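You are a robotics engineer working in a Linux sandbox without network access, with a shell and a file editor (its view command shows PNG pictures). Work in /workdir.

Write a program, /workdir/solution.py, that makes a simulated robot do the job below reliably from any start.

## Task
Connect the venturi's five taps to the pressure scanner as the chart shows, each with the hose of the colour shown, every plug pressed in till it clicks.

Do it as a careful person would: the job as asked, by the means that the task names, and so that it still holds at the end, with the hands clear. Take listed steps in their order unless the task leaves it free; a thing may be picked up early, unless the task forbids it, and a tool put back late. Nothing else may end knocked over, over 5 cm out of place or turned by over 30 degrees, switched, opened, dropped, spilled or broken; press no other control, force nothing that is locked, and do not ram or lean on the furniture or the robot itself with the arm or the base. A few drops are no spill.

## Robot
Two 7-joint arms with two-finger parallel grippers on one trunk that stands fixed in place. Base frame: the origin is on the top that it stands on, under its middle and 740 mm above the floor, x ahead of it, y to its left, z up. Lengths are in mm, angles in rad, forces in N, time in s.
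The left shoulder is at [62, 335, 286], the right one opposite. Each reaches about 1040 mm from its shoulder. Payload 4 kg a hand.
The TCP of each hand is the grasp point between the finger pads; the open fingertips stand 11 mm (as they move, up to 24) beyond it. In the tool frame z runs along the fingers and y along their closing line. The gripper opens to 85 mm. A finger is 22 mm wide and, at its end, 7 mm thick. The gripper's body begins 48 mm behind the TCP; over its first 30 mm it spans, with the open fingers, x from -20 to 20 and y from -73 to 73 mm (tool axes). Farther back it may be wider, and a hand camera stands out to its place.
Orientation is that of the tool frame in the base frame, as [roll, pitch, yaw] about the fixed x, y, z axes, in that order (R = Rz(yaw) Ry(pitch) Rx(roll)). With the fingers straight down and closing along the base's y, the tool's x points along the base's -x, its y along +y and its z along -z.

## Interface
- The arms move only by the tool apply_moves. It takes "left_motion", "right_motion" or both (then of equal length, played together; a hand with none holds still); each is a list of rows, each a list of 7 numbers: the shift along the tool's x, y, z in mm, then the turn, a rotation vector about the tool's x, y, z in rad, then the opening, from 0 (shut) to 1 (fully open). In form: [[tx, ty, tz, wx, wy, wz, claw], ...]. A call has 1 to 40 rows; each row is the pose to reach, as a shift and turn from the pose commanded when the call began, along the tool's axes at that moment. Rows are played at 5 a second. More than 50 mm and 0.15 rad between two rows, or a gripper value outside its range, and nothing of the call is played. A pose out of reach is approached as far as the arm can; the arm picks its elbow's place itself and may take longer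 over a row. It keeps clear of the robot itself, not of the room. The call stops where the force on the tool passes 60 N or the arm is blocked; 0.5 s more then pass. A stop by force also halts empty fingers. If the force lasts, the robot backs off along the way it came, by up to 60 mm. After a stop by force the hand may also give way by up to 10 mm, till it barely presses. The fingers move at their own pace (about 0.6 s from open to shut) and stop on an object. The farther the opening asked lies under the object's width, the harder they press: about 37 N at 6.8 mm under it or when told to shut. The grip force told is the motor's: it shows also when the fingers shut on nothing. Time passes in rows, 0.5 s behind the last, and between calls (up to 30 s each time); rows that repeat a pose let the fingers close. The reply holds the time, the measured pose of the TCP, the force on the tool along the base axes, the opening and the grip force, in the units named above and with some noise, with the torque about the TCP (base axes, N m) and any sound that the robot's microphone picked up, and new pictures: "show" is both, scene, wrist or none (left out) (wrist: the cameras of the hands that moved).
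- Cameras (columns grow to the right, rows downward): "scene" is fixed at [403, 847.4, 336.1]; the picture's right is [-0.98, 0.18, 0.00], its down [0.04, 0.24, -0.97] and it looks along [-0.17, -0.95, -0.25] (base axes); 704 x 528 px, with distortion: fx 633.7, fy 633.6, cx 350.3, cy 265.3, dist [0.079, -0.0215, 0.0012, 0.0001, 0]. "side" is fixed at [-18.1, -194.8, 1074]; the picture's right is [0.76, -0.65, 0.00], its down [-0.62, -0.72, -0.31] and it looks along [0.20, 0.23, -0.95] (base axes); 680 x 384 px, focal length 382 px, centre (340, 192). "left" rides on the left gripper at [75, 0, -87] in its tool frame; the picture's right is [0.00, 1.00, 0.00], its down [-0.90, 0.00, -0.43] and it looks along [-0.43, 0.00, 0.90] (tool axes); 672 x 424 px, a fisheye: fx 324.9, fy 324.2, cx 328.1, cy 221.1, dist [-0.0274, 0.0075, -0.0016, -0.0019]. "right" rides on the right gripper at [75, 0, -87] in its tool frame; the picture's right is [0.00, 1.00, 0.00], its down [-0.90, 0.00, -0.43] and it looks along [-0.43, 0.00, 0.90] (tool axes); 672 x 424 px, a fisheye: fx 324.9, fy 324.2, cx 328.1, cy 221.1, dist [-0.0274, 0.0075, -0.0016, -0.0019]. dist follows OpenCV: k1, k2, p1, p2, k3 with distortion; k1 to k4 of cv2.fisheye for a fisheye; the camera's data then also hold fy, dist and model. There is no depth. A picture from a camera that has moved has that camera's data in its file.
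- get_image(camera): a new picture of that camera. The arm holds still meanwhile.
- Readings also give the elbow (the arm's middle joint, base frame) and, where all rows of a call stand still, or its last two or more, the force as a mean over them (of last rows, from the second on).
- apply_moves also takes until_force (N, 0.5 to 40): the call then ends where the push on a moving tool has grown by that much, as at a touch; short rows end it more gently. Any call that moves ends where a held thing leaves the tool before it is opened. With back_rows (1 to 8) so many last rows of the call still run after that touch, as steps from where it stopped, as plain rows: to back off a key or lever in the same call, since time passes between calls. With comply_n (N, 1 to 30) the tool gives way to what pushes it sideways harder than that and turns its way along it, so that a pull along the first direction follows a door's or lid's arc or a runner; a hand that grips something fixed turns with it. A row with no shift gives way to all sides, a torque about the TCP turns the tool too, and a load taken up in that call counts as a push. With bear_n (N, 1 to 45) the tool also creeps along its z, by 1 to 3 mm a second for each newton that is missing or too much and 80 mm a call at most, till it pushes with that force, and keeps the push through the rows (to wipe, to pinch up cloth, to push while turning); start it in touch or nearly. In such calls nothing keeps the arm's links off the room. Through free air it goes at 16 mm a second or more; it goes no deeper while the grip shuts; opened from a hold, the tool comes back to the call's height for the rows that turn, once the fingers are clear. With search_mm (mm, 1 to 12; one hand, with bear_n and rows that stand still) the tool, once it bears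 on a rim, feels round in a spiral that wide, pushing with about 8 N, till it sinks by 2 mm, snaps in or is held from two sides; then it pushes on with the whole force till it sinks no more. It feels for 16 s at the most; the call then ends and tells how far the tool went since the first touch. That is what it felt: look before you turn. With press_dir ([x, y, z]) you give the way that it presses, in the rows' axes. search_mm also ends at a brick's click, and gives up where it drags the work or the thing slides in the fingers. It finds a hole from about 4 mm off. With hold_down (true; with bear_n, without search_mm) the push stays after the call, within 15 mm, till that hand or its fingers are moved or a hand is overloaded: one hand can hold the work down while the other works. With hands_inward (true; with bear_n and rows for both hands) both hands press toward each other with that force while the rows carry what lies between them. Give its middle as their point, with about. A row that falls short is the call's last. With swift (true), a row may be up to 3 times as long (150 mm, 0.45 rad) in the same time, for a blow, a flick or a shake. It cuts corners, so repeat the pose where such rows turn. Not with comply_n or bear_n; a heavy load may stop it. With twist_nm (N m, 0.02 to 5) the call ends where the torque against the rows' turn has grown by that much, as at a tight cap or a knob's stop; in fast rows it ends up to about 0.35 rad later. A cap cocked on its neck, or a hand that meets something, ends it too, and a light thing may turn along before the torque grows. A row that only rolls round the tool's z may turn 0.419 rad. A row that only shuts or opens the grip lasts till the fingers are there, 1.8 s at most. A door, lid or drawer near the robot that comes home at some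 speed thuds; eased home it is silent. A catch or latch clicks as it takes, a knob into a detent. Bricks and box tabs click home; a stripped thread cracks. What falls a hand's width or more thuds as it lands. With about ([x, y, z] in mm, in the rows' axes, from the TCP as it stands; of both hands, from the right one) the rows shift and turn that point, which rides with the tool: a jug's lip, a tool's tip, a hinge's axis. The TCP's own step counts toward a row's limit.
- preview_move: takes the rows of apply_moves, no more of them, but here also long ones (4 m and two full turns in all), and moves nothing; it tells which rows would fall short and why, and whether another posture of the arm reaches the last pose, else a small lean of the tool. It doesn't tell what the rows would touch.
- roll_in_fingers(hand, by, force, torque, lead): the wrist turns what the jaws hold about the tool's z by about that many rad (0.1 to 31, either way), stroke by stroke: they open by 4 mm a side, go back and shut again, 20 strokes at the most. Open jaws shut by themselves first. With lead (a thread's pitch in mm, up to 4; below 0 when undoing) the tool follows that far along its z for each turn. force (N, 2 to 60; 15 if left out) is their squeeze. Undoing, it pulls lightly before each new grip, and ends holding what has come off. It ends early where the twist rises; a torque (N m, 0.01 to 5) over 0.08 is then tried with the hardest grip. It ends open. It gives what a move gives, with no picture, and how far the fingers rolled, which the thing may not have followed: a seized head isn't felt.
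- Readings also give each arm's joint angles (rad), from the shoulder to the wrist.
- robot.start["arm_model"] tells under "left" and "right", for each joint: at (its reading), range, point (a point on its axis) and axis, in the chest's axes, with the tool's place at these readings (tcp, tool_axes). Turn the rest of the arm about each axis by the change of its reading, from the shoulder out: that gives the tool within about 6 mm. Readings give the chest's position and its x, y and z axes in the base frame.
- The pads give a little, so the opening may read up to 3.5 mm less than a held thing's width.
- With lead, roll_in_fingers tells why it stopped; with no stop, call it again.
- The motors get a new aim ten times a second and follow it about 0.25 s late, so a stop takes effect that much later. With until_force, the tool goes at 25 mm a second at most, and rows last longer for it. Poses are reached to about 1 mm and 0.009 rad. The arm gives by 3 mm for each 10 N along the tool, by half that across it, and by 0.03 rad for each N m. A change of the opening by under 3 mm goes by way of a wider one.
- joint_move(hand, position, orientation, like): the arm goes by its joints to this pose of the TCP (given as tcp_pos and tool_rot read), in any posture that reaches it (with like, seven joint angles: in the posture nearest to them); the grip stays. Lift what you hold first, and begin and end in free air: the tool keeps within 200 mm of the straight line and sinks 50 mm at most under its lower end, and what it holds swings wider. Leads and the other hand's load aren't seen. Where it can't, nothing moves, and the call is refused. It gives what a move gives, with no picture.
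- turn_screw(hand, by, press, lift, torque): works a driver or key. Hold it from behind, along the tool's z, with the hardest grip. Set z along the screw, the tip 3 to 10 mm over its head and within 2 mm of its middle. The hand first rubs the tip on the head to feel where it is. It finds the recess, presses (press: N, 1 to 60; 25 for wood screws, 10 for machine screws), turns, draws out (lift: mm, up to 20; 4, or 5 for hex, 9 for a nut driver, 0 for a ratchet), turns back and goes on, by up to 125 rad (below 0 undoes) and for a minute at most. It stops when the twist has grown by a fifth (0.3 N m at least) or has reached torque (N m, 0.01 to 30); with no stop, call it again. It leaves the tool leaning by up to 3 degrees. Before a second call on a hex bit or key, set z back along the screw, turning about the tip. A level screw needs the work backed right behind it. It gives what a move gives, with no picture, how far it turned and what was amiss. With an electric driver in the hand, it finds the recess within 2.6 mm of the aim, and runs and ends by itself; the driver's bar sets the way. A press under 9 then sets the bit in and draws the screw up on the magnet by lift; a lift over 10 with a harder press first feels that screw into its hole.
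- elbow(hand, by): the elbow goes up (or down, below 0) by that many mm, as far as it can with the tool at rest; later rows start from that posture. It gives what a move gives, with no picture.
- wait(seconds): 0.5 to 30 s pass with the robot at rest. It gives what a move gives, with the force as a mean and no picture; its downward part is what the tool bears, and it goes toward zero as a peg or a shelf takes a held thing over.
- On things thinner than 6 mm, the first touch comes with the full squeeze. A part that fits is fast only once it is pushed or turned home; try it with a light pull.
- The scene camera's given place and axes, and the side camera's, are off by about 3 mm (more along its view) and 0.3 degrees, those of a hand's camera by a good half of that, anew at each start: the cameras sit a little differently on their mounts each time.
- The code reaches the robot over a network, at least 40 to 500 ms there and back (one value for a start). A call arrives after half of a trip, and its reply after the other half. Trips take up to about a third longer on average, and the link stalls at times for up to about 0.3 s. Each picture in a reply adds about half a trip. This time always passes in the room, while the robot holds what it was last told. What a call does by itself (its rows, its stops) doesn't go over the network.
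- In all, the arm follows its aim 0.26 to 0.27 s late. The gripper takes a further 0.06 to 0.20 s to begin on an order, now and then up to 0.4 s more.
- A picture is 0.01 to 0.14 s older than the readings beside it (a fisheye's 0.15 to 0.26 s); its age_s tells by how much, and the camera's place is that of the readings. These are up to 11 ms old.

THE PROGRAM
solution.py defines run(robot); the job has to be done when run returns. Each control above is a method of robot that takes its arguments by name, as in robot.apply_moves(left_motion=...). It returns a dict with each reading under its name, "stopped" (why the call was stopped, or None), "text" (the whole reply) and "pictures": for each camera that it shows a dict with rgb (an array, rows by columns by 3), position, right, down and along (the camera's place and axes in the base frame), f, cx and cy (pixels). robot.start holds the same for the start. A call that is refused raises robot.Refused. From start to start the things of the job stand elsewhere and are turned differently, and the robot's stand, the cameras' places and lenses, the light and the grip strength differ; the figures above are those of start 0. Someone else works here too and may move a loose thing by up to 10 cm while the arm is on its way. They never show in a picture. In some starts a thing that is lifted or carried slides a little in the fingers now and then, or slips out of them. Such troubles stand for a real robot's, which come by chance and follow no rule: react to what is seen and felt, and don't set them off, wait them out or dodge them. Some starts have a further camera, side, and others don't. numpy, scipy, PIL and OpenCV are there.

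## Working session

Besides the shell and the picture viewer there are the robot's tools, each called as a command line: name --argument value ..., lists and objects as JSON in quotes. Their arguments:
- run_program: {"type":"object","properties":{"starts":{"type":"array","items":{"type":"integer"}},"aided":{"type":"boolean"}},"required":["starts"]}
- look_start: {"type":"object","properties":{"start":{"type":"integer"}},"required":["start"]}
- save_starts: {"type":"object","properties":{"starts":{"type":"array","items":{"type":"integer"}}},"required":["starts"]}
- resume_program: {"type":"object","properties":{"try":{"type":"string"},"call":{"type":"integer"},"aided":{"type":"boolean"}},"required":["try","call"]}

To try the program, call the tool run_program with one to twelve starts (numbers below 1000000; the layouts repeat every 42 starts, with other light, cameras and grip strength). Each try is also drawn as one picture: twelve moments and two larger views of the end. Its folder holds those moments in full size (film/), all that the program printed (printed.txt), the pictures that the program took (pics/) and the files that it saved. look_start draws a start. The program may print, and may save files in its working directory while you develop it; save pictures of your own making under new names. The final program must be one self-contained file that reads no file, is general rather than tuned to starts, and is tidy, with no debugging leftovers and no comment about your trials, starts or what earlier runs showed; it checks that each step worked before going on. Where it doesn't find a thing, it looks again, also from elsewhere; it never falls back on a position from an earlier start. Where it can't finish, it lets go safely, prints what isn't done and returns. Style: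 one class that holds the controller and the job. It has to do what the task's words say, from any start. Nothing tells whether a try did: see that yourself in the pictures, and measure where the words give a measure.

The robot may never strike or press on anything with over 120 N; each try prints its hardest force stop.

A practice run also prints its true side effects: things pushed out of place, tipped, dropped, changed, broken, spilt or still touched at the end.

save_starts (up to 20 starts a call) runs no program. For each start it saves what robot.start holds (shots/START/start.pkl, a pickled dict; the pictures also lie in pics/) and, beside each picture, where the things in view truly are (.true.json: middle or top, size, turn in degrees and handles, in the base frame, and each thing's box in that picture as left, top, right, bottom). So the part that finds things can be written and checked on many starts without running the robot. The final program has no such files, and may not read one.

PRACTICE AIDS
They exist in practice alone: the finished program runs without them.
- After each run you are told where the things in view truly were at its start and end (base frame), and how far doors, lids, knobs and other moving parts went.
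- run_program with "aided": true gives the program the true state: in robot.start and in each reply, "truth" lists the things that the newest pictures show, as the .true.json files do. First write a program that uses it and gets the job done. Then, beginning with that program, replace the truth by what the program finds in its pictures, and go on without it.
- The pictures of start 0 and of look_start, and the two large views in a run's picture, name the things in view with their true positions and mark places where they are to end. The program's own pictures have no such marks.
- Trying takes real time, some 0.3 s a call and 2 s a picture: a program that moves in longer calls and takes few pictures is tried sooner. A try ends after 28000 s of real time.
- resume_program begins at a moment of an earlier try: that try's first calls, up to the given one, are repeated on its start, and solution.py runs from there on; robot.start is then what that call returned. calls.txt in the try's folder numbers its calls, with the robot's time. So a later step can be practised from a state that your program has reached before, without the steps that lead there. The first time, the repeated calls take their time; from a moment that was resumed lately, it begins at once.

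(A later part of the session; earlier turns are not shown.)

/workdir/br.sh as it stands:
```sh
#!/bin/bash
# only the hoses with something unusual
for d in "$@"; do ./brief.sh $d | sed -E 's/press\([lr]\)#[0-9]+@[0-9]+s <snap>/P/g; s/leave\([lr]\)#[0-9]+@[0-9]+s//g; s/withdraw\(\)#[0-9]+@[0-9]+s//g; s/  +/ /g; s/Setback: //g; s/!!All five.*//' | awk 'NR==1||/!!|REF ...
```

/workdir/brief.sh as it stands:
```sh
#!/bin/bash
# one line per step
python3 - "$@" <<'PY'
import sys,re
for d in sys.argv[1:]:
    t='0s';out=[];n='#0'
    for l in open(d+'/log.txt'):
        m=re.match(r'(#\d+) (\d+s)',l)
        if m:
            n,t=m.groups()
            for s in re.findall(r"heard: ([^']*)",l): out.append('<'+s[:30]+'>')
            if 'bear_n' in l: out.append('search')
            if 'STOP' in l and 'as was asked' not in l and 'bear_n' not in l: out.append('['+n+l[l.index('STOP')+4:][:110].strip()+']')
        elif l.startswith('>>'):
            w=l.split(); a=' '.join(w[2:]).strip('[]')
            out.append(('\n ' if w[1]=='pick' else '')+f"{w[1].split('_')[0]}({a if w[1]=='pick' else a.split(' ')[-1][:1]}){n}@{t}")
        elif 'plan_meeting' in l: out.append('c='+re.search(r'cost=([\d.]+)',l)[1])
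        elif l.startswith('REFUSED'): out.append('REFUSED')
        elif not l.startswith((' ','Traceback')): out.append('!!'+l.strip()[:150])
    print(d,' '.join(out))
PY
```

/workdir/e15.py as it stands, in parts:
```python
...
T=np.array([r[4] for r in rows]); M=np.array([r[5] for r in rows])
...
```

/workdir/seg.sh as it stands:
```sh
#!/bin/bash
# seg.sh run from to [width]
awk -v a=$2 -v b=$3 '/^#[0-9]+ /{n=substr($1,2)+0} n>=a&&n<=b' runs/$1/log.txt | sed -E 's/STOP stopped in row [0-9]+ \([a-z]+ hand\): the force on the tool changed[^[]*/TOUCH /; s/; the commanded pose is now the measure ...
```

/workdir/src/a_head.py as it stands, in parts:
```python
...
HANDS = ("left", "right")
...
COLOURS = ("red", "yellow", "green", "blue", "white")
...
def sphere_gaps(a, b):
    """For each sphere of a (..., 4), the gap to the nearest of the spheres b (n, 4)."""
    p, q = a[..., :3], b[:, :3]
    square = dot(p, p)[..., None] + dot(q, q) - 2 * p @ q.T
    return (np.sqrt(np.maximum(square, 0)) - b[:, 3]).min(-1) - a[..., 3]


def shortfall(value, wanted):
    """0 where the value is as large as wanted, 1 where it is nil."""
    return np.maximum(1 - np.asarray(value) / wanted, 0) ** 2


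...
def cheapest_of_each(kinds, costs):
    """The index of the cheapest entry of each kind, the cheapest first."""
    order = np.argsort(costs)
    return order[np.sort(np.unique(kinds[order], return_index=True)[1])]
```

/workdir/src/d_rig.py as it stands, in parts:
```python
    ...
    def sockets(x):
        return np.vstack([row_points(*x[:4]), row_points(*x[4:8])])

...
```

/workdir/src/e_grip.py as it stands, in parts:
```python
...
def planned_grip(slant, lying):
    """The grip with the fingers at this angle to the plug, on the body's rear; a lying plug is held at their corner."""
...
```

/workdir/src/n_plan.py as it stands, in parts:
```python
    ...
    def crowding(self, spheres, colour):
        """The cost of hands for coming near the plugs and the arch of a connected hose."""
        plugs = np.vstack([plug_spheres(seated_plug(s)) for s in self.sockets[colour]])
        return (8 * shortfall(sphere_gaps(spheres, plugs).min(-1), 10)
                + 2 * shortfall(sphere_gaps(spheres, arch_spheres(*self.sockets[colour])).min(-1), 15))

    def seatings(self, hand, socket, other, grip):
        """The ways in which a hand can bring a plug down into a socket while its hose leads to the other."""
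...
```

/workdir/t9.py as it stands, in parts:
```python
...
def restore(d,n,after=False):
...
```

run_program --starts '[86,87,88,89,90,94,95,96,97,98,100,101]'

```text
start 86: the program ran to its end; ended at 783 s after 374 calls; force stops 0; side effects: none; picture: runs/022_start86/film.png
truly, at the start (base frame, mm): red pressure hose middle [202.0, -36.0, 5.0]; red hose plug middle [102.0, 27.0, 8.0], turned -109.0 degrees; red hose plug middle [319.0, -50.0, 9.0], turned -110.0 degrees; yellow pressure hose middle [245.0, -285.0, 4.0]; yellow hose plug middle [132.0, -256.0, 8.0], turned -91.0 degrees; yellow hose plug middle [360.0, -261.0, 8.0], turned -91.0 degrees; green pressure hose middle [288.0, -44.0, 4.0]; green hose plug middle [183.0, 8.0, 8.0], turned -103.0 degrees; green hose plug middle [405.0, -44.0, 8.0], turned -103.0 degrees; blue pressure hose middle [334.0, -202.0, 4.0]; blue hose plug middle [221.0, -168.0, 8.0], turned -94.0 degrees; blue hose plug middle [449.0, -182.0, 8.0], turned -94.0 degrees; white pressure hose middle [293.0, -91.0, 6.0]; white hose plug middle [198.0, -29.0, 9.0], turned -112.0 degrees; white hose plug middle [407.0, -88.0, 8.0], turned -99.0 degrees; venturi logbook middle [628.0, -290.0, 7.0], turned -177.0 degrees
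truly, at the end (base frame, mm): red pressure hose middle [309.0, 270.0, 107.0]; red hose plug middle [255.0, 320.0, 57.0], turned -56.0 degrees; red hose plug middle [375.0, 265.0, 55.0], turned -145.0 degrees; yellow pressure hose middle [322.0, 216.0, 110.0]; yellow hose plug middle [255.0, 265.0, 57.0], turned -37.0 degrees; yellow hose plug middle [375.0, 155.0, 55.0], turned 130.0 degrees; green pressure hose middle [326.0, 256.0, 110.0]; green hose plug middle [255.0, 210.0, 57.0], turned 30.0 degrees; green hose plug middle [375.0, 320.0, 55.0], turned -22.0 degrees; blue pressure hose middle [313.0, 152.0, 108.0]; blue hose plug middle [375.0, 100.0, 55.0], turned 106.0 degrees; blue hose plug middle [255.0, 155.0, 57.0], turned 176.0 degrees; white pressure hose middle [328.0, 143.0, 87.0]; white hose plug middle [375.0, 210.0, 55.0], turned -141.0 degrees; white hose plug middle [255.0, 100.0, 57.0], turned 6.0 degrees; cell thumb nut middle [310.0, 665.0, 8.0], turned -90.0 degrees

start 87: the program ran to its end; ended at 823 s after 389 calls; force stops 0; side effects: none; picture: runs/022_start87/film.png
truly, at the start (base frame, mm): red pressure hose middle [430.0, -46.0, 4.0]; red hose plug middle [325.0, 8.0, 8.0], turned -104.0 degrees; red hose plug middle [547.0, -48.0, 8.0], turned -104.0 degrees; yellow pressure hose middle [226.0, -288.0, 4.0]; yellow hose plug middle [122.0, -234.0, 8.0], turned -104.0 degrees; yellow hose plug middle [343.0, -291.0, 8.0], turned -104.0 degrees; green pressure hose middle [357.0, -59.0, 8.0]; green hose plug middle [244.0, -26.0, 8.0], turned -93.0 degrees; green hose plug middle [473.0, -40.0, 8.0], turned -95.0 degrees; blue pressure hose middle [311.0, -250.0, 4.0]; blue hose plug middle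 [195.0, -232.0, 8.0], turned -86.0 degrees; blue hose plug middle [423.0, -214.0, 8.0], turned -86.0 degrees; white pressure hose middle [378.0, -134.0, 4.0]; white hose plug middle [261.0, -121.0, 8.0], turned -83.0 degrees; white hose plug middle [488.0, -94.0, 8.0], turned -83.0 degrees; hose chart middle [594.0, 228.0, 133.0], turned -91.0 degrees
truly, at the end (base frame, mm): red pressure hose middle [321.0, 290.0, 118.0]; red hose plug middle [256.0, 320.0, 57.0], turned 145.0 degrees; red hose plug middle [375.0, 265.0, 55.0], turned -24.0 degrees; yellow pressure hose middle [320.0, 216.0, 113.0]; yellow hose plug middle [255.0, 265.0, 57.0], turned -34.0 degrees; yellow hose plug middle [375.0, 155.0, 55.0], turned 148.0 degrees; green pressure hose middle [307.0, 277.0, 113.0]; green hose plug middle [375.0, 320.0, 55.0], turned 151.0 degrees; green hose plug middle [255.0, 210.0, 57.0], turned 93.0 degrees; blue pressure hose middle [304.0, 108.0, 113.0]; blue hose plug middle [255.0, 155.0, 57.0], turned -81.0 degrees; blue hose plug middle [375.0, 100.0, 55.0], turned 177.0 degrees; white pressure hose middle [300.0, 167.0, 101.0]; white hose plug middle [375.0, 210.0, 55.0], turned -177.0 degrees; white hose plug middle [255.0, 100.0, 57.0], turned 135.0 degrees; yellow wedge baffle middle [242.0, 641.0, 5.0], turned -160.0 degrees

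start 88: the program ran to its end; ended at 922 s after 392 calls; force stops 0; side effects: none; picture: runs/022_start88/film.png
truly, at the start (base frame, mm): red pressure hose middle [236.0, -266.0, 4.0]; red hose plug middle [119.0, -256.0, 8.0], turned -81.0 degrees; red hose plug middle [345.0, -222.0, 8.0], turned -81.0 degrees; yellow pressure hose middle [245.0, -376.0, 4.0]; yellow hose plug middle [157.0, -299.0, 8.0], turned -118.0 degrees; yellow hose plug middle [358.0, -406.0, 8.0], turned -118.0 degrees; green pressure hose middle [203.0, -63.0, 4.0]; green hose plug middle [99.0, -11.0, 8.0], turned -104.0 degrees; green hose plug middle [321.0, -64.0, 8.0], turned -104.0 degrees; blue pressure hose middle [411.0, -262.0, 4.0]; blue hose plug middle [294.0, -275.0, 8.0], turned -70.0 degrees; blue hose plug middle [509.0, -198.0, 8.0], turned -70.0 degrees; white pressure hose middle [366.0, -169.0, 4.0]; white hose plug middle [249.0, -167.0, 8.0], turned -77.0 degrees; white hose plug middle [471.0, -117.0, 8.0], turned -77.0 degrees; hose chart middle [551.0, 233.0, 133.0], turned -95.0 degrees
truly, at the end (base frame, mm): red pressure hose middle [321.0, 260.0, 111.0]; red hose plug middle [376.0, 215.0, 55.0], turned 150.0 degrees; red hose plug middle [255.0, 270.0, 57.0], turned 8.0 degrees; yellow pressure hose middle [328.0, 170.0, 107.0]; yellow hose plug middle [255.0, 215.0, 57.0], turned -37.0 degrees; yellow hose plug middle [375.0, 105.0, 55.0], turned 104.0 degrees; green pressure hose middle [324.0, 202.0, 109.0]; green hose plug middle [255.0, 160.0, 57.0], turned -79.0 degrees; green hose plug middle [375.0, 270.0, 55.0], turned -96.0 degrees; blue pressure hose middle [319.0, 103.0, 108.0]; blue hose plug middle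 [375.0, 50.0, 55.0], turned 109.0 degrees; blue hose plug middle [255.0, 105.0, 57.0], turned 104.0 degrees; white pressure hose middle [304.0, 119.0, 101.0]; white hose plug middle [375.0, 160.0, 55.0], turned 144.0 degrees; white hose plug middle [255.0, 50.0, 57.0], turned 76.0 degrees; cell thumb nut middle [310.0, 615.0, 8.0], turned -90.0 degrees

start 89: the program ran to its end; ended at 817 s after 349 calls; force stops 0; side effects: none; picture: runs/022_start89/film.png
truly, at the start (base frame, mm): red pressure hose middle [187.0, -124.0, 5.0]; red hose plug middle [70.0, -109.0, 8.0], turned -83.0 degrees; red hose plug middle [296.0, -84.0, 8.0], turned -82.0 degrees; yellow pressure hose middle [323.0, -371.0, 4.0]; yellow hose plug middle [211.0, -339.0, 8.0], turned -93.0 degrees; yellow hose plug middle [438.0, -351.0, 8.0], turned -93.0 degrees; green pressure hose middle [294.0, -104.0, 4.0]; green hose plug middle [186.0, -57.0, 8.0], turned -100.0 degrees; green hose plug middle [411.0, -97.0, 8.0], turned -100.0 degrees; blue pressure hose middle [292.0, -312.0, 4.0]; blue hose plug middle [178.0, -283.0, 8.0], turned -91.0 degrees; blue hose plug middle [406.0, -287.0, 8.0], turned -91.0 degrees; white pressure hose middle [177.0, -208.0, 4.0]; white hose plug middle [71.0, -160.0, 8.0], turned -101.0 degrees; white hose plug middle [294.0, -204.0, 8.0], turned -101.0 degrees; hose chart middle [553.0, 193.0, 133.0], turned -89.0 degrees
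truly, at the end (base frame, mm): red pressure hose middle [321.0, 256.0, 116.0]; red hose plug middle [375.0, 215.0, 55.0], turned 157.0 degrees; red hose plug middle [255.0, 270.0, 57.0], turned 7.0 degrees; yellow pressure hose middle [326.0, 167.0, 108.0]; yellow hose plug middle [255.0, 215.0, 57.0], turned -47.0 degrees; yellow hose plug middle [375.0, 105.0, 55.0], turned 123.0 degrees; green pressure hose middle [328.0, 207.0, 108.0]; green hose plug middle [255.0, 160.0, 57.0], turned 29.0 degrees; green hose plug middle [375.0, 270.0, 55.0], turned -22.0 degrees; blue pressure hose middle [306.0, 61.0, 112.0]; blue hose plug middle [255.0, 105.0, 57.0], turned -89.0 degrees; blue hose plug middle [375.0, 50.0, 55.0], turned 143.0 degrees; white pressure hose middle [299.0, 120.0, 100.0]; white hose plug middle [375.0, 160.0, 55.0], turned 159.0 degrees; white hose plug middle [255.0, 50.0, 57.0], turned 137.0 degrees

start 90: the program ran to its end; ended at 765 s after 400 calls; force stops 0; side effects: none; picture: runs/022_start90/film.png
truly, at the start (base frame, mm): red pressure hose middle [240.0, -162.0, 4.0]; red hose plug middle [125.0, -139.0, 8.0], turned -88.0 degrees; red hose plug middle [352.0, -132.0, 8.0], turned -88.0 degrees; yellow pressure hose middle [192.0, -302.0, 4.0]; yellow hose plug middle [84.0, -259.0, 8.0], turned -98.0 degrees; yellow hose plug middle [309.0, -293.0, 8.0], turned -98.0 degrees; green pressure hose middle [363.0, -40.0, 4.0]; green hose plug middle [256.0, -6.0, 8.0], turned -96.0 degrees; green hose plug middle [483.0, -29.0, 8.0], turned -96.0 degrees; blue pressure hose middle [117.0, -201.0, 4.0]; blue hose plug middle [33.0, -119.0, 8.0], turned -121.0 degrees; blue hose plug middle [228.0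, -237.0, 8.0], turned -121.0 degrees; white pressure hose middle [293.0, -99.0, 4.0]; white hose plug middle [177.0, -85.0, 8.0], turned -84.0 degrees; white hose plug middle [404.0, -60.0, 8.0], turned -83.0 degrees; hose chart middle [509.0, 222.0, 133.0], turned -97.0 degrees
truly, at the end (base frame, mm): red pressure hose middle [280.0, 313.0, 92.0]; red hose plug middle [325.0, 265.0, 55.0], turned 33.0 degrees; red hose plug middle [205.0, 320.0, 57.0], turned 10.0 degrees; yellow pressure hose middle [275.0, 222.0, 107.0]; yellow hose plug middle [325.0, 155.0, 55.0], turned 92.0 degrees; yellow hose plug middle [205.0, 265.0, 57.0], turned 68.0 degrees; green pressure hose middle [250.0, 276.0, 104.0]; green hose plug middle [325.0, 320.0, 55.0], turned 169.0 degrees; green hose plug middle [205.0, 210.0, 57.0], turned 152.0 degrees; blue pressure hose middle [256.0, 127.0, 107.0]; blue hose plug middle [205.0, 155.0, 57.0], turned 49.0 degrees; blue hose plug middle [325.0, 100.0, 55.0], turned -152.0 degrees; white pressure hose middle [275.0, 143.0, 101.0]; white hose plug middle [205.0, 99.0, 57.0], turned -18.0 degrees; white hose plug middle [325.0, 210.0, 55.0], turned -136.0 degrees; yellow wedge baffle middle [192.0, 641.0, 5.0], turned -160.0 degrees

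start 94: the program ran to its end; ended at 869 s after 349 calls; force stops 0; side effects: none; picture: runs/022_start94/film.png
truly, at the start (base frame, mm): red pressure hose middle [241.0, -160.0, 4.0]; red hose plug middle [126.0, -135.0, 8.0], turned -89.0 degrees; red hose plug middle [354.0, -131.0, 8.0], turned -89.0 degrees; yellow pressure hose middle [253.0, -312.0, 4.0]; yellow hose plug middle [147.0, -262.0, 8.0], turned -102.0 degrees; yellow hose plug middle [370.0, -309.0, 8.0], turned -102.0 degrees; green pressure hose middle [183.0, -109.0, 4.0]; green hose plug middle [67.0, -93.0, 8.0], turned -85.0 degrees; green hose plug middle [294.0, -71.0, 8.0], turned -85.0 degrees; blue pressure hose middle [231.0, -212.0, 4.0]; blue hose plug middle [122.0, -170.0, 8.0], turned -98.0 degrees; blue hose plug middle [348.0, -200.0, 8.0], turned -98.0 degrees; white pressure hose middle [246.0, -47.0, 4.0]; white hose plug middle [129.0, -40.0, 8.0], turned -80.0 degrees; white hose plug middle [354.0, 0.0, 8.0], turned -80.0 degrees; hose chart middle [542.0, 166.0, 133.0], turned -90.0 degrees
truly, at the end (base frame, mm): red pressure hose middle [278.0, 310.0, 91.0]; red hose plug middle [325.0, 265.0, 55.0], turned 71.0 degrees; red hose plug middle [205.0, 320.0, 57.0], turned -14.0 degrees; yellow pressure hose middle [266.0, 210.0, 109.0]; yellow hose plug middle [205.0, 265.0, 57.0], turned -38.0 degrees; yellow hose plug middle [325.0, 155.0, 55.0], turned 154.0 degrees; green pressure hose middle [275.0, 250.0, 107.0]; green hose plug middle [205.0, 210.0, 57.0], turned -63.0 degrees; green hose plug middle [325.0, 320.0, 55.0], turned -103.0 degrees; blue pressure hose middle [256.0, 104.0, 111.0]; blue hose plug middle [205.0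, 155.0, 57.0], turned -62.0 degrees; blue hose plug middle [325.0, 100.0, 55.0], turned -122.0 degrees; white pressure hose middle [272.0, 144.0, 110.0]; white hose plug middle [205.0, 100.0, 57.0], turned -12.0 degrees; white hose plug middle [325.0, 210.0, 55.0], turned -120.0 degrees

start 95: the program ran to its end; ended at 724 s after 372 calls; force stops 0; side effects: none; picture: runs/022_start95/film.png
truly, at the start (base frame, mm): red pressure hose middle [402.0, -212.0, 10.0]; red hose plug middle [303.0, -149.0, 8.0], turned -110.0 degrees; red hose plug middle [518.0, -226.0, 8.0], turned -110.0 degrees; yellow pressure hose middle [259.0, -401.0, 4.0]; yellow hose plug middle [150.0, -358.0, 8.0], turned -98.0 degrees; yellow hose plug middle [376.0, -391.0, 8.0], turned -98.0 degrees; green pressure hose middle [249.0, -115.0, 4.0]; green hose plug middle [135.0, -86.0, 8.0], turned -91.0 degrees; green hose plug middle [363.0, -91.0, 8.0], turned -91.0 degrees; blue pressure hose middle [314.0, -324.0, 4.0]; blue hose plug middle [199.0, -298.0, 8.0], turned -89.0 degrees; blue hose plug middle [427.0, -295.0, 8.0], turned -89.0 degrees; white pressure hose middle [312.0, -257.0, 4.0]; white hose plug middle [203.0, -214.0, 8.0], turned -98.0 degrees; white hose plug middle [429.0, -247.0, 8.0], turned -98.0 degrees; venturi logbook middle [628.0, -390.0, 7.0], turned -177.0 degrees
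truly, at the end (base frame, mm): red pressure hose middle [312.0, 165.0, 105.0]; red hose plug middle [255.0, 220.0, 57.0], turned -71.0 degrees; red hose plug middle [375.0, 165.0, 55.0], turned -58.0 degrees; yellow pressure hose middle [302.0, 95.0, 100.0]; yellow hose plug middle [255.0, 165.0, 57.0], turned -102.0 degrees; yellow hose plug middle [375.0, 55.0, 55.0], turned -144.0 degrees; green pressure hose middle [308.0, 166.0, 107.0]; green hose plug middle [375.0, 220.0, 55.0], turned 158.0 degrees; green hose plug middle [255.0, 110.0, 57.0], turned 13.0 degrees; blue pressure hose middle [330.0, 50.0, 110.0]; blue hose plug middle [375.0, 0.0, 55.0], turned 17.0 degrees; blue hose plug middle [255.0, 55.0, 57.0], turned 59.0 degrees; white pressure hose middle [320.0, 51.0, 112.0]; white hose plug middle [255.0, 0.0, 57.0], turned 39.0 degrees; white hose plug middle [375.0, 110.0, 55.0], turned -88.0 degrees; cell thumb nut middle [310.0, 565.0, 8.0], turned -90.0 degrees

start 96: the program ran to its end; ended at 916 s after 368 calls; force stops 0; side effects: none; picture: runs/022_start96/film.png
truly, at the start (base frame, mm): red pressure hose middle [344.0, -188.0, 4.0]; red hose plug middle [229.0, -164.0, 8.0], turned -89.0 degrees; red hose plug middle [457.0, -158.0, 8.0], turned -89.0 degrees; yellow pressure hose middle [320.0, -267.0, 4.0]; yellow hose plug middle [204.0, -251.0, 8.0], turned -85.0 degrees; yellow hose plug middle [431.0, -230.0, 8.0], turned -85.0 degrees; green pressure hose middle [210.0, -11.0, 4.0]; green hose plug middle [99.0, 26.0, 8.0], turned -95.0 degrees; green hose plug middle [326.0, 6.0, 8.0], turned -95.0 degrees; blue pressure hose middle [213.0, -220.0, 4.0]; blue hose plug middle [105.0, -183.0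, 8.0], turned -102.0 degrees; blue hose plug middle [328.0, -228.0, 8.0], turned -102.0 degrees; white pressure hose middle [285.0, -70.0, 5.0]; white hose plug middle [186.0, -9.0, 8.0], turned -110.0 degrees; white hose plug middle [401.0, -75.0, 8.0], turned -105.0 degrees; hose chart middle [537.0, 98.0, 133.0], turned -91.0 degrees
truly, at the end (base frame, mm): red pressure hose middle [278.0, 311.0, 97.0]; red hose plug middle [325.0, 265.0, 55.0], turned 73.0 degrees; red hose plug middle [205.0, 321.0, 57.0], turned -14.0 degrees; yellow pressure hose middle [265.0, 221.0, 103.0]; yellow hose plug middle [325.0, 155.0, 55.0], turned 131.0 degrees; yellow hose plug middle [205.0, 265.0, 57.0], turned 148.0 degrees; green pressure hose middle [267.0, 264.0, 113.0]; green hose plug middle [325.0, 320.0, 55.0], turned 74.0 degrees; green hose plug middle [205.0, 210.0, 57.0], turned -75.0 degrees; blue pressure hose middle [263.0, 114.0, 114.0]; blue hose plug middle [205.0, 155.0, 57.0], turned -99.0 degrees; blue hose plug middle [325.0, 100.0, 55.0], turned -127.0 degrees; white pressure hose middle [270.0, 149.0, 100.0]; white hose plug middle [205.0, 100.0, 57.0], turned 18.0 degrees; white hose plug middle [325.0, 210.0, 55.0], turned -132.0 degrees; cell thumb nut middle [325.0, 665.0, 8.0], turned -90.0 degrees

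start 97: the program ran to its end; ended at 712 s after 359 calls; force stops 0; side effects: none; picture: runs/022_start97/film.png
truly, at the start (base frame, mm): red pressure hose middle [247.0, -275.0, 5.0]; red hose plug middle [132.0, -258.0, 8.0], turned -86.0 degrees; red hose plug middle [355.0, -234.0, 8.0], turned -81.0 degrees; yellow pressure hose middle [279.0, -351.0, 4.0]; yellow hose plug middle [162.0, -355.0, 8.0], turned -75.0 degrees; yellow hose plug middle [382.0, -295.0, 8.0], turned -75.0 degrees; green pressure hose middle [271.0, -87.0, 4.0]; green hose plug middle [154.0, -76.0, 8.0], turned -82.0 degrees; green hose plug middle [380.0, -45.0, 8.0], turned -82.0 degrees; blue pressure hose middle [331.0, -235.0, 4.0]; blue hose plug middle [214.0, -220.0, 8.0], turned -84.0 degrees; blue hose plug middle [441.0, -196.0, 8.0], turned -84.0 degrees; white pressure hose middle [389.0, -141.0, 4.0]; white hose plug middle [294.0, -74.0, 8.0], turned -112.0 degrees; white hose plug middle [505.0, -158.0, 8.0], turned -112.0 degrees; hose chart middle [559.0, 220.0, 133.0], turned -85.0 degrees
truly, at the end (base frame, mm): red pressure hose middle [298.0, 222.0, 99.0]; red hose plug middle [255.0, 270.0, 57.0], turned -168.0 degrees; red hose plug middle [375.0, 215.0, 55.0], turned -167.0 degrees; yellow pressure hose middle [326.0, 169.0, 105.0]; yellow hose plug middle [255.0, 215.0, 57.0], turned -48.0 degrees; yellow hose plug middle [375.0, 105.0, 55.0], turned 120.0 degrees; green pressure hose middle [329.0, 207.0, 105.0]; green hose plug middle [255.0, 160.0, 57.0], turned 33.0 degrees; green hose plug middle [375.0, 270.0, 55.0], turned -18.0 degrees; blue pressure hose middle [316.0, 101.0, 108.0]; blue hose plug middle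 [375.0, 50.0, 55.0], turned 137.0 degrees; blue hose plug middle [256.0, 105.0, 60.0], turned 136.0 degrees; white pressure hose middle [303.0, 116.0, 81.0]; white hose plug middle [375.0, 160.0, 55.0], turned 169.0 degrees; white hose plug middle [254.0, 50.0, 59.0], turned 144.0 degrees; cell thumb nut middle [310.0, 615.0, 8.0], turned -90.0 degrees

start 98: the program ran to its end; ended at 836 s after 346 calls; force stops 0; side effects: none; picture: runs/022_start98/film.png
truly, at the start (base frame, mm): red pressure hose middle [196.0, -173.0, 5.0]; red hose plug middle [100.0, -105.0, 8.0], turned -112.0 degrees; red hose plug middle [312.0, -193.0, 8.0], turned -113.0 degrees; yellow pressure hose middle [266.0, -304.0, 4.0]; yellow hose plug middle [165.0, -245.0, 8.0], turned -107.0 degrees; yellow hose plug middle [383.0, -311.0, 8.0], turned -107.0 degrees; green pressure hose middle [218.0, -30.0, 4.0]; green hose plug middle [111.0, 17.0, 8.0], turned -100.0 degrees; green hose plug middle [335.0, -23.0, 8.0], turned -100.0 degrees; blue pressure hose middle [297.0, -187.0, 4.0]; blue hose plug middle [185.0, -151.0, 8.0], turned -94.0 degrees; blue hose plug middle [413.0, -168.0, 8.0], turned -94.0 degrees; white pressure hose middle [371.0, -107.0, 4.0]; white hose plug middle [255.0, -98.0, 8.0], turned -81.0 degrees; white hose plug middle [480.0, -62.0, 8.0], turned -81.0 degrees; hose chart middle [544.0, 252.0, 133.0], turned -89.0 degrees
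truly, at the end (base frame, mm): red pressure hose middle [297.0, 276.0, 100.0]; red hose plug middle [255.0, 320.0, 57.0], turned -180.0 degrees; red hose plug middle [375.0, 265.0, 55.0], turned 176.0 degrees; yellow pressure hose middle [310.0, 203.0, 107.0]; yellow hose plug middle [255.0, 265.0, 57.0], turned -35.0 degrees; yellow hose plug middle [375.0, 155.0, 55.0], turned -173.0 degrees; green pressure hose middle [325.0, 249.0, 106.0]; green hose plug middle [255.0, 210.0, 57.0], turned -62.0 degrees; green hose plug middle [375.0, 320.0, 55.0], turned -99.0 degrees; blue pressure hose middle [306.0, 112.0, 111.0]; blue hose plug middle [255.0, 155.0, 57.0], turned -83.0 degrees; blue hose plug middle [375.0, 100.0, 55.0], turned 136.0 degrees; white pressure hose middle [316.0, 155.0, 108.0]; white hose plug middle [255.0, 100.0, 57.0], turned 20.0 degrees; white hose plug middle [375.0, 210.0, 55.0], turned -148.0 degrees; hose chart middle [544.0, 252.0, 133.0], turned -89.0 degrees

start 100: the program ran to its end; ended at 802 s after 353 calls; force stops 0; side effects: none; picture: runs/022_start100/film.png
truly, at the start (base frame, mm): red pressure hose middle [207.0, -232.0, 4.0]; red hose plug middle [109.0, -167.0, 8.0], turned -110.0 degrees; red hose plug middle [323.0, -246.0, 8.0], turned -110.0 degrees; yellow pressure hose middle [362.0, -363.0, 4.0]; yellow hose plug middle [257.0, -312.0, 8.0], turned -103.0 degrees; yellow hose plug middle [479.0, -362.0, 8.0], turned -103.0 degrees; green pressure hose middle [240.0, -98.0, 12.0]; green hose plug middle [132.0, -54.0, 8.0], turned -99.0 degrees; green hose plug middle [356.0, -92.0, 8.0], turned -99.0 degrees; blue pressure hose middle [292.0, -294.0, 4.0]; blue hose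 plug middle [175.0, -267.0, 8.0], turned -92.0 degrees; blue hose plug middle [403.0, -273.0, 8.0], turned -92.0 degrees; white pressure hose middle [308.0, -122.0, 4.0]; white hose plug middle [194.0, -96.0, 8.0], turned -90.0 degrees; white hose plug middle [422.0, -94.0, 8.0], turned -90.0 degrees; hose chart middle [578.0, 82.0, 133.0], turned -88.0 degrees
truly, at the end (base frame, mm): red pressure hose middle [315.0, 217.0, 105.0]; red hose plug middle [255.0, 270.0, 57.0], turned -63.0 degrees; red hose plug middle [375.0, 215.0, 55.0], turned -40.0 degrees; yellow pressure hose middle [321.0, 174.0, 107.0]; yellow hose plug middle [375.0, 105.0, 55.0], turned 48.0 degrees; yellow hose plug middle [255.0, 214.0, 57.0], turned 140.0 degrees; green pressure hose middle [322.0, 202.0, 109.0]; green hose plug middle [255.0, 160.0, 57.0], turned -49.0 degrees; green hose plug middle [375.0, 270.0, 55.0], turned -116.0 degrees; blue pressure hose middle [307.0, 62.0, 114.0]; blue hose plug middle [255.0, 105.0, 57.0], turned -88.0 degrees; blue hose plug middle [376.0, 50.0, 55.0], turned 169.0 degrees; white pressure hose middle [300.0, 118.0, 99.0]; white hose plug middle [375.0, 160.0, 55.0], turned 172.0 degrees; white hose plug middle [255.0, 50.0, 57.0], turned 135.0 degrees; cell thumb nut middle [310.0, 615.0, 8.0], turned -90.0 degrees

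start 101: the program ran to its end; ended at 761 s after 384 calls; force stops 0; side effects: none; picture: runs/022_start101/film.png
truly, at the start (base frame, mm): red pressure hose middle [346.0, -64.0, 4.0]; red hose plug middle [241.0, -11.0, 8.0], turned -104.0 degrees; red hose plug middle [463.0, -65.0, 8.0], turned -104.0 degrees; yellow pressure hose middle [257.0, -211.0, 7.0]; yellow hose plug middle [140.0, -224.0, 8.0], turned 82.0 degrees; yellow hose plug middle [369.0, -247.0, 8.0], turned 87.0 degrees; green pressure hose middle [224.0, -48.0, 5.0]; green hose plug middle [116.0, -3.0, 8.0], turned -99.0 degrees; green hose plug middle [341.0, -39.0, 9.0], turned -98.0 degrees; blue pressure hose middle [165.0, -254.0, 4.0]; blue hose plug middle [56.0, -208.0, 8.0], turned -100.0 degrees; blue hose plug middle [281.0, -245.0, 8.0], turned -99.0 degrees; white pressure hose middle [258.0, -129.0, 4.0]; white hose plug middle [158.0, -69.0, 8.0], turned -108.0 degrees; white hose plug middle [375.0, -138.0, 8.0], turned -108.0 degrees; venturi logbook middle [578.0, -290.0, 7.0], turned -177.0 degrees
truly, at the end (base frame, mm): red pressure hose middle [279.0, 310.0, 97.0]; red hose plug middle [325.0, 265.0, 55.0], turned 41.0 degrees; red hose plug middle [205.0, 320.0, 57.0], turned -17.0 degrees; yellow pressure hose middle [271.0, 219.0, 105.0]; yellow hose plug middle [205.0, 265.0, 57.0], turned 136.0 degrees; yellow hose plug middle [325.0, 155.0, 55.0], turned 28.0 degrees; green pressure hose middle [277.0, 257.0, 108.0]; green hose plug middle [205.0, 210.0, 57.0], turned 29.0 degrees; green hose plug middle [325.0, 320.0, 55.0], turned -13.0 degrees; blue pressure hose middle [275.0, 149.0, 108.0]; blue hose plug middle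 [325.0, 100.0, 55.0], turned 123.0 degrees; blue hose plug middle [205.0, 155.0, 57.0], turned 30.0 degrees; white pressure hose middle [249.0, 169.0, 95.0]; white hose plug middle [325.0, 210.0, 55.0], turned 157.0 degrees; white hose plug middle [205.0, 100.0, 57.0], turned 156.0 degrees; hose chart middle [491.0, 315.0, 133.0], turned -86.0 degrees
```

```bash
cd /workdir; ./br.sh runs/022_start* | cut -c1-600; ./seg.sh 022_start97 295 350 190 | grep -vE "hanging_plug|wait"
```

```text
runs/022_start100 
runs/022_start101 
 pick(yellow)#158@324s take(r)#177@364s c=3.33 REFUSED plug(y)#194@390s P P 
runs/022_start86 
runs/022_start87 
 pick(red)#31@74s take(r)#45@102s c=0.38 c=3.23 <thud> plug(r)#71@138s let(r)#71@138s take(l)#75@144s c=3.95 c=8.32 REFUSED plug(r)#107@222s P P 
runs/022_start88 
 pick(white)#30@72s take(l)#47@108s c=1.20 c=11.75 REFUSED !!the hand did not get to the hanging plug take(l)#80@205s c=1.70 REFUSED plug(w)#105@273s P P 
runs/022_start89 
runs/022_start90 
runs/022_start94 
 pick(white)#100@257s take(l)#119@307s c=2.40 REFUSED plug(w)#139@360s P P 
runs/022_start95 
runs/022_start96 
runs/022_start97 
 pick(red)#30@64s take(l)#47@95s c=5.14 REFUSED plug(r)#67@134s P P search 
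runs/022_start98 
#296 590s apply l [ 417.7 -197.7 304.6] F[-0. -0. -0.] w15.9 
>> take_other_end [blue left]
 = held_plug {centre=[-0.28 -0.08 24.61] axis=[0.68 0. 0.73] score=0.93} 
 = plan_meeting {cost=5.84 socket={left:[254.93 104.95 50.16] right:[374.77 49.96 48.44]} lean={left:195.00 right:285.00} yaw=312.00 spot=[ 240. -110. 180.]} 
#298 593s joint l [ 436.3 -173.6 395.9] F[-0. -1. 0.] w15.9 q[ 1.26 0.6 -0.08 1.07 0.89 1.41 -1.56] 
#299 597s joint l [ 340.2 -168.3 317.5] F[ 0. 0. -0.] w15.9 q[ 1.04 0.63 -0.55 1.16 0.82 1.5 -0.58] 
#300 600s joint l [ 234.7 -141.4 307.6] F[-1. -0. -1.] w15.9 q[ 0.84 0.62 -0.95 1.26 0.7 1.57 0.42] 
#301 604s joint l [147.2 -90.6 349.3] F[ 0. 0. -0.] w15.9 q[ 0.61 0.64 -1.44 1.36 0.63 1.66 1.4 ] 
#302 607s joint r [ 361.9 -404.6 317.6] F[ 1. -1. -0.] w84.9 q[-0.27 0.13 0.15 1.71 -0.17 1.48 0.92] 
#303 610s joint r [ 355.9 -295.3 268.9] F[-1. -1. 0.] w84.9 q[-0.04 0.23 0.19 1.83 -0.34 1.43 0.18] 
#304 613s joint r [ 318.5 -197.3 231.3] F[ 0. -0. 0.] w84.9 q[ 0.14 0.34 0.2 1.94 -0.5 1.39 -0.55] 
#308 617s apply l [ 130.5 -146. 359.3] F[1. 0. 0.] w15.9 
#312 620s apply r [ 277.1 -153.9 210.5] F[ 1. 0. -1.] w84.9 
#314 622s apply r [ 248.2 -122.9 200.2] F[1. 0. 1.] w84.9 
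#316 623s apply r [ 249.4 -123.3 200.1] F[ 1. -0. -1.] w84.9 
#317 625s apply r [ 249.3 -123.3 200. ] F[ 0. -0. -0.] w16.1 
 = held_plug {centre=[ 6.34 0.24 20.16] axis=[0.59 0.01 0.8 ] score=0.76} 
 = held_plug {centre=[ 0.08 -0. 23.92] axis=[ 0.75 -0.02 0.66] score=0.88} 
>> plug_in [blue]
 = plan_carry {cost=16.78 detour=[0 0 0] lean={left:232.50 right:307.50}}
 = plan_carry {cost=23.19 detour=[-70 0 0] lean={left:232.50 right:307.50}}
 = plan_carry {cost=21.51 detour=[70 0 0] lean={left:232.50 right:307.50}}
 = plan_carry {cost=23.77 detour=[0 -70 0] lean={left:232.50 right:292.50}}
#320 630s apply l [243.9 91.3 194.2] F[ 0. -1. 0.] w15.9 r [378.8 44.5 197.7] F[-0. 1. -0.] w15.6 
#321 632s apply l [245.1 91. 110.1] F[ 1. -1. 0.] w15.9 r [379.8 44.1 109.6] F[ 1. 0. -0.] w15.6 
>> press_in [blue right]
 = held_plug {centre=[ 6.54 0.16 19.65] axis=[0.6 0. 0.8] score=0.86} 
#323 634s apply r [378.9 44.3 95.8] F[-0. -1. -0.] w15.6 
#324 637s apply r [379.2 44.7 86.4] F[ 2. -0. 0.] w15.6 {'until_force': 6} TOUCH 
 = height_of 5.28 
 = height_of 5.28 
#325 641s apply r [379.2 44.6 81. ] F[ 1. -1. -0.] w15.6 {'until_force': 15} TOUCH ['heard: snap']
 = height_of -0.08 
 = press_in True 
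>> press_in [blue left]
 = held_plug {centre=[ 0.51 -0.02 23.1 ] axis=[ 0.74 -0.01 0.68] score=0.81} 
#327 643s apply l [245.5 91.5 96.4] F[0. 0. 2.] w15.9 
#328 645s apply l [245.9 91.8 90. ] F[ 1. -0. 3.] w15.9 {'until_force': 6} TOUCH 
 = height_of 10.89 
#329 651s apply l [244.7 91.9 84.7] F[0. 1. 3.] w15.9 {'bear_n': 16} STOP stopped in row 10 (left hand): it sank and bears again, or is held from two sides ['the left tool went since the fir
 = height_of 5.51 
#330 654s apply l [244.6 91.9 84.6] F[ 1. -1. 4.] w15.9 {'until_force': 15} TOUCH 
#331 659s apply l [244.2 91.8 79.8] F[-3. 3. 28.] w15.9 {'until_force': 26} ['heard: snap']
 = height_of 0.67 
 = press_in True 
>> leave_plug [blue right]
#332 660s apply r [379.2 44.6 81.1] F[-0. -1. 1.] w30.5 
#333 665s apply r [406. 10. 141.6] F[-0. -1. -0.] w30.5 {'until_force': 5} 
>> leave_plug [blue left]
#334 668s apply l [243.7 92.7 82.9] F[-0. 2. 4.] w30.2 
#335 668s apply l [243.5 92.4 81.2] F[-0. 2. 5.] w30.2 {'until_force': 5} TOUCH 
#336 670s apply l [247.6 94.2 92.9] F[5. 6. 8.] w44.7 {'until_force': 10} 
#337 672s apply l [244.8 92.9 96.8] F[1. 5. 3.] w44.7 {'until_force': 5} TOUCH 
#338 673s apply l [248.3 94.4 98.7] F[2. 2. 5.] w44.7 {'until_force': 10} TOUCH 
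#339 674s apply l [247.8 93.7 100.9] F[4. 2. 2.] w44.7 {'until_force': 5} TOUCH 
#340 676s apply l [250.9 93.6 102.2] F[3. 1. 6.] w44.7 {'until_force': 10} TOUCH 
#341 677s apply l [251. 92.9 103.7] F[1. 3. 7.] w44.7 {'until_force': 5} TOUCH 
>> withdraw []
#342 679s apply l [250.7 90.8 247.7] F[-1. -1. -0.] w45.2 r [406.6 9.9 250.9] F[ 0. 0. -1.] w30.5 
#343 681s apply l [250.7 90.8 247.7] F[-1. 0. -0.] w85.1 r [406.6 9.9 250.7] F[ 1. -0. 1.] w85.3 
>> check_plugs []
>> plugged_sockets []
#344 683s joint r [ 454.7 -272.1 314.6] F[0. 0. 0.] w85.3 q[-0.06 0.29 0.07 1.55 -0.35 1.45 -1. ] 
#345 685s joint r [ 329.5 -511.4 380.2] F[-1. 0. -0.] w85.3 q[-0.54 0.03 0.07 1.6 -0.01 1.52 -0.97] 
#346 688s joint l [264.6 80.1 258.3] F[ 2. -0. 0.] w85.1 q[ 0.61 0.58 -1.02 1.72 0.69 1.72 0.28] 
#347 691s joint l [291.4 62.3 285.5] F[ 0. -2. 1.] w85.1 q[ 0.37 0.51 -1.1 1.62 0.6 1.63 -0.43] 
#350 696s joint l [287.4 86. 288.9] F[ 0. 1. -1.] w85.1 q[ 0.17 0.44 -1.23 1.71 0.56 1.55 0.49] 
```

```bash
cd /workdir && cat > e18.py <<'E'
import re,glob,numpy as np
np.set_printoptions(precision=1,suppress=True,linewidth=170)
out=[]
for f in sorted(glob.glob('runs/022_start*/log.txt')):
    sl=[];mc=None;pc=[]; row=[]
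    for l in open(f):
        if l.startswith('>> take_other'): sl=[]
        if l.startswith('  = held_plug') and 'None' not in l.split('->')[1]:
            a=np.array(re.findall(r'axis=\[([^\]]*)\]',l)[-1].split(),float); sl.append(np.degrees(np.arctan2(a[0],a[2])))
        if l.startswith('  = plan_meeting'): mc=float(re.findall(r'cost=([\d.]+)',l)[-1]); pc=[]
        if l.startswith('>> plug_in'): col=l[12]
        if l.startswith('  = plan_carry'):
            pc.append(float((re.findall(r'cost=([\d.]+)',l) or [99])[0]))
            if len(pc)==4: out.append([sl[0],sl[-1]-sl[0],sl[-2]]); row.append(f'{col} {mc:.1f}/{min(pc):.1f}'+('*' if np.argmin(pc) else ''))
        if l.startswith('  = adjust_rows'): rig=re.search(r'-> \[\[\[([^\]]*)',l)[1].split()[:2]
    print(f[9:-8],rig,row)
print(np.percentile(out,[0,10,50,90,100],axis=0).T)
E
python3 e18.py; cat > e19.py <<'E'
from t9 import *
def table(self,slant,swv=None):
        table = {}
        for colour, ends in self.sockets.items():
            for pair in (ends, ends[::-1]):
                ways = [self.seatings(h, *p, planned_grip(slant, True)) for h, p in zip(HANDS, (pair, pair[::-1]))]
                keep = [cheapest_of_each(w.lean, w.cost) for w in ways]
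                left, right = (w.spheres[k] for w, k in zip(ways, keep))
                if not len(left) or not len(right):
                    continue
                base = (ways[0].cost[keep[0], None] + ways[1].cost[keep[1]]
                        + 20 * shortfall([sphere_gaps(right, a).min(1) for a in left], 50))
                extra = {c: self.crowding(left, c)[:, None] + self.crowding(right, c) for c in COLOURS if c != colour}
                for before in itertools.chain(*(itertools.combinations(extra, n) for n in range(5))):
                    key = colour, frozenset(before)
                    table[key] = min(table.get(key, 1e3), (base + sum(extra[c] for c in before)).min())
        return table
for d in ('022_start97','022_start86','022_start90','022_start95','017_start0','017_start18','017_start19','017_start20'):
    j,m=restore(d,45); T={s:table(j,s) for s in (37,42,47)}
    cs=lambda t,o: np.array([t.get((c,frozenset(o[:i])),1e3) for i,c in enumerate(o)])
    print(d,j.sockets['green'][0].round(),j.boxes[0][0].round())
    for ss in ((42,),(47,),(37,42,47)):
        o=min(itertools.permutations(COLOURS),key=lambda o:sum((cs(T[s],o)**2).sum() for s in ss))
        print('  ',ss,''.join(c[0] for c in o),*[cs(T[s],o).round(1) for s in T])
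E
python3 e19.py
```

```text
start100 ['255.03', '159.87'] ['w 0.8/0.8', 'r 4.0/0.2', 'y 4.3/1.4', 'g 0.5/0.1', 'b 1.5/1.6']
start101 ['204.86', '209.85'] ['r 5.8/2.4', 'w 1.6/0.4', 'y 3.3/3.1', 'g 1.2/0.1', 'b 3.2/1.5']
start86 ['254.82', '210.08'] ['r 2.5/0.7', 'w 1.3/0.0', 'y 2.4/1.0', 'g 1.3/0.1', 'b 14.1/13.4']
start87 ['254.85', '209.91'] ['r 8.3/4.3', 'w 1.1/1.3', 'y 1.9/0.6', 'g 1.3/0.0', 'b 1.2/0.8']
start88 ['255.15', '160.24'] ['w 1.7/0.0', 'r 4.1/0.8', 'y 2.1/2.4', 'g 0.6/0.0', 'b 6.8/5.1']
start89 ['255.08', '160.05'] ['w 0.9/0.3', 'r 4.2/1.3', 'y 2.2/1.9', 'g 1.4/0.0', 'b 3.0/1.9']
start90 ['205.01', '210.03'] ['r 6.0/3.0', 'w 1.5/0.9', 'y 5.4/3.3', 'g 0.9/0.0', 'b 7.0/7.1']
start94 ['205.11', '209.98'] ['r 5.3/2.3', 'w 2.4/0.5', 'y 3.4/1.6', 'g 0.5/0.1', 'b 4.9/2.5']
start95 ['254.9', '110.09'] ['y 1.4/0.1', 'b 1.2/0.0', 'w 2.7/0.2', 'r 5.6/1.9', 'g 1.3/0.7']
start96 ['204.97', '210.2'] ['r 5.4/2.2', 'w 2.2/0.3', 'y 5.8/3.6', 'g 0.8/1.9', 'b 5.5/2.1']
start97 ['254.92', '159.95'] ['r 5.1/3.7', 'w 1.0/0.9', 'y 2.5/0.8', 'g 1.6/0.0', 'b 5.8/16.8']
start98 ['254.93', '210.04'] ['r 4.7/2.3', 'w 8.4/2.9', 'y 4.3/1.3', 'g 0.4/0.0', 'b 2.8/1.5']
[[34.  42.2 43.  44.6 48.7]
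 [-2.5  0.   0.8  4.1  7.3]
 [34.8 36.1 36.9 41.3 46.6]]
022_start97 [255. 160.  50.] [578. 221. 109.]
   (42,) rwygb [0.  0.  0.4 0.  1.3] [0.  0.2 1.3 0.  2.6] [1.2 0.7 1.1 0.  2.6]
   (47,) rwygb [0.  0.  0.4 0.  1.3] [0.  0.2 1.3 0.  2.6] [1.2 0.7 1.1 0.  2.6]
   (37, 42, 47) rwygb [0.  0.  0.4 0.  1.3] [0.  0.2 1.3 0.  2.6] [1.2 0.7 1.1 0.  2.6]
022_start86 [255. 210.  50.] [577. 264. 109.]
   (42,) rwygb [0.9 0.  0.2 0.  0.8] [0.7 0.4 0.8 0.  1.2] [ 0.6  0.7  1.8  0.  11.8]
   (47,) bwryg [0.  0.  0.9 7.7 1.2] [0.3 0.  0.9 7.8 0.9] [0.2 0.5 2.1 7.7 0.6]
   (37, 42, 47) rwygb [0.9 0.  0.2 0.  0.8] [0.7 0.4 0.8 0.  1.2] [ 0.6  0.7  1.8  0.  11.8]
022_start90 [205. 210.  50.] [530. 222. 109.]
   (42,) rwygb [2.5 0.7 5.1 0.  0. ] [1.9 1.  3.4 0.  0.4] [1.9 2.5 2.9 0.  4.4]
   (47,) rwybg [2.5 0.7 5.1 0.  1.2] [1.9 1.  3.4 0.4 0.9] [1.9 2.5 2.9 4.2 0.6]
   (37, 42, 47) rwygb [2.5 0.7 5.1 0.  0. ] [1.9 1.  3.4 0.  0.4] [1.9 2.5 2.9 0.  4.4]
022_start95 [255. 110.  50.] [577. 114. 109.]
   (42,) ybwrg [0.  0.  0.4 1.1 0. ] [0.1 0.  0.5 0.8 0. ] [0.3 0.1 0.4 1.3 0. ]
   (47,) ybwrg [0.  0.  0.4 1.1 0. ] [0.1 0.  0.5 0.8 0. ] [0.3 0.1 0.4 1.3 0. ]
   (37, 42, 47) ybwrg [0.  0.  0.4 1.1 0. ] [0.1 0.  0.5 0.8 0. ] [0.3 0.1 0.4 1.3 0. ]
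017_start0 [205. 210.  50.] [549. 224. 109.]
   (42,) rwygb [2.5 0.  0.8 0.  0. ] [1.9 0.  1.  0.  0.6] [1.3 0.1 1.6 0.  1.8]
   (47,) rwygb [2.5 0.  0.8 0.  0. ] [1.9 0.  1.  0.  0.6] [1.3 0.1 1.6 0.  1.8]
   (37, 42, 47) rwygb [2.5 0.  0.8 0.  0. ] [1.9 0.  1.  0.  0.6] [1.3 0.1 1.6 0.  1.8]
017_start18 [255. 160.  51.] [603. 153. 109.]
   (42,) rwygb [0.  0.  0.4 0.  0.4] [0.  0.  1.3 0.  2.6] [0.7 0.  1.1 0.  2.6]
   (47,) wrygb [0.  0.  0.4 0.  0.4] [0.  0.  1.3 0.  2.6] [0.  0.7 1.1 0.  2.6]
   (37, 42, 47) wrygb [0.  0.  0.4 0.  0.4] [0.  0.  1.3 0.  2.6] [0.  0.7 1.1 0.  2.6]
017_start19 [255. 160.  51.] [576. 135. 109.]
   (42,) wrygb [0.  0.5 0.4 0.  0.4] [0.  0.7 1.3 0.  2.6] [0.1 0.8 1.1 0.  2.5]
   (47,) wrygb [0.  0.5 0.4 0.  0.4] [0.  0.7 1.3 0.  2.6] [0.1 0.8 1.1 0.  2.5]
   (37, 42, 47) wrygb [0.  0.5 0.4 0.  0.4] [0.  0.7 1.3 0.  2.6] [0.1 0.8 1.1 0.  2.5]
017_start20 [255. 160.  51.] [597. 201. 109.]
   (42,) wrygb [0.  0.  0.4 0.  1.3] [0.  0.  1.3 0.  2.6] [0.  0.7 1.1 0.  2.6]
   (47,) wrygb [0.  0.  0.4 0.  1.3] [0.  0.  1.3 0.  2.6] [0.  0.7 1.1 0.  2.6]
   (37, 42, 47) wrygb [0.  0.  0.4 0.  1.3] [0.  0.  1.3 0.  2.6] [0.  0.7 1.1 0.  2.6]
```

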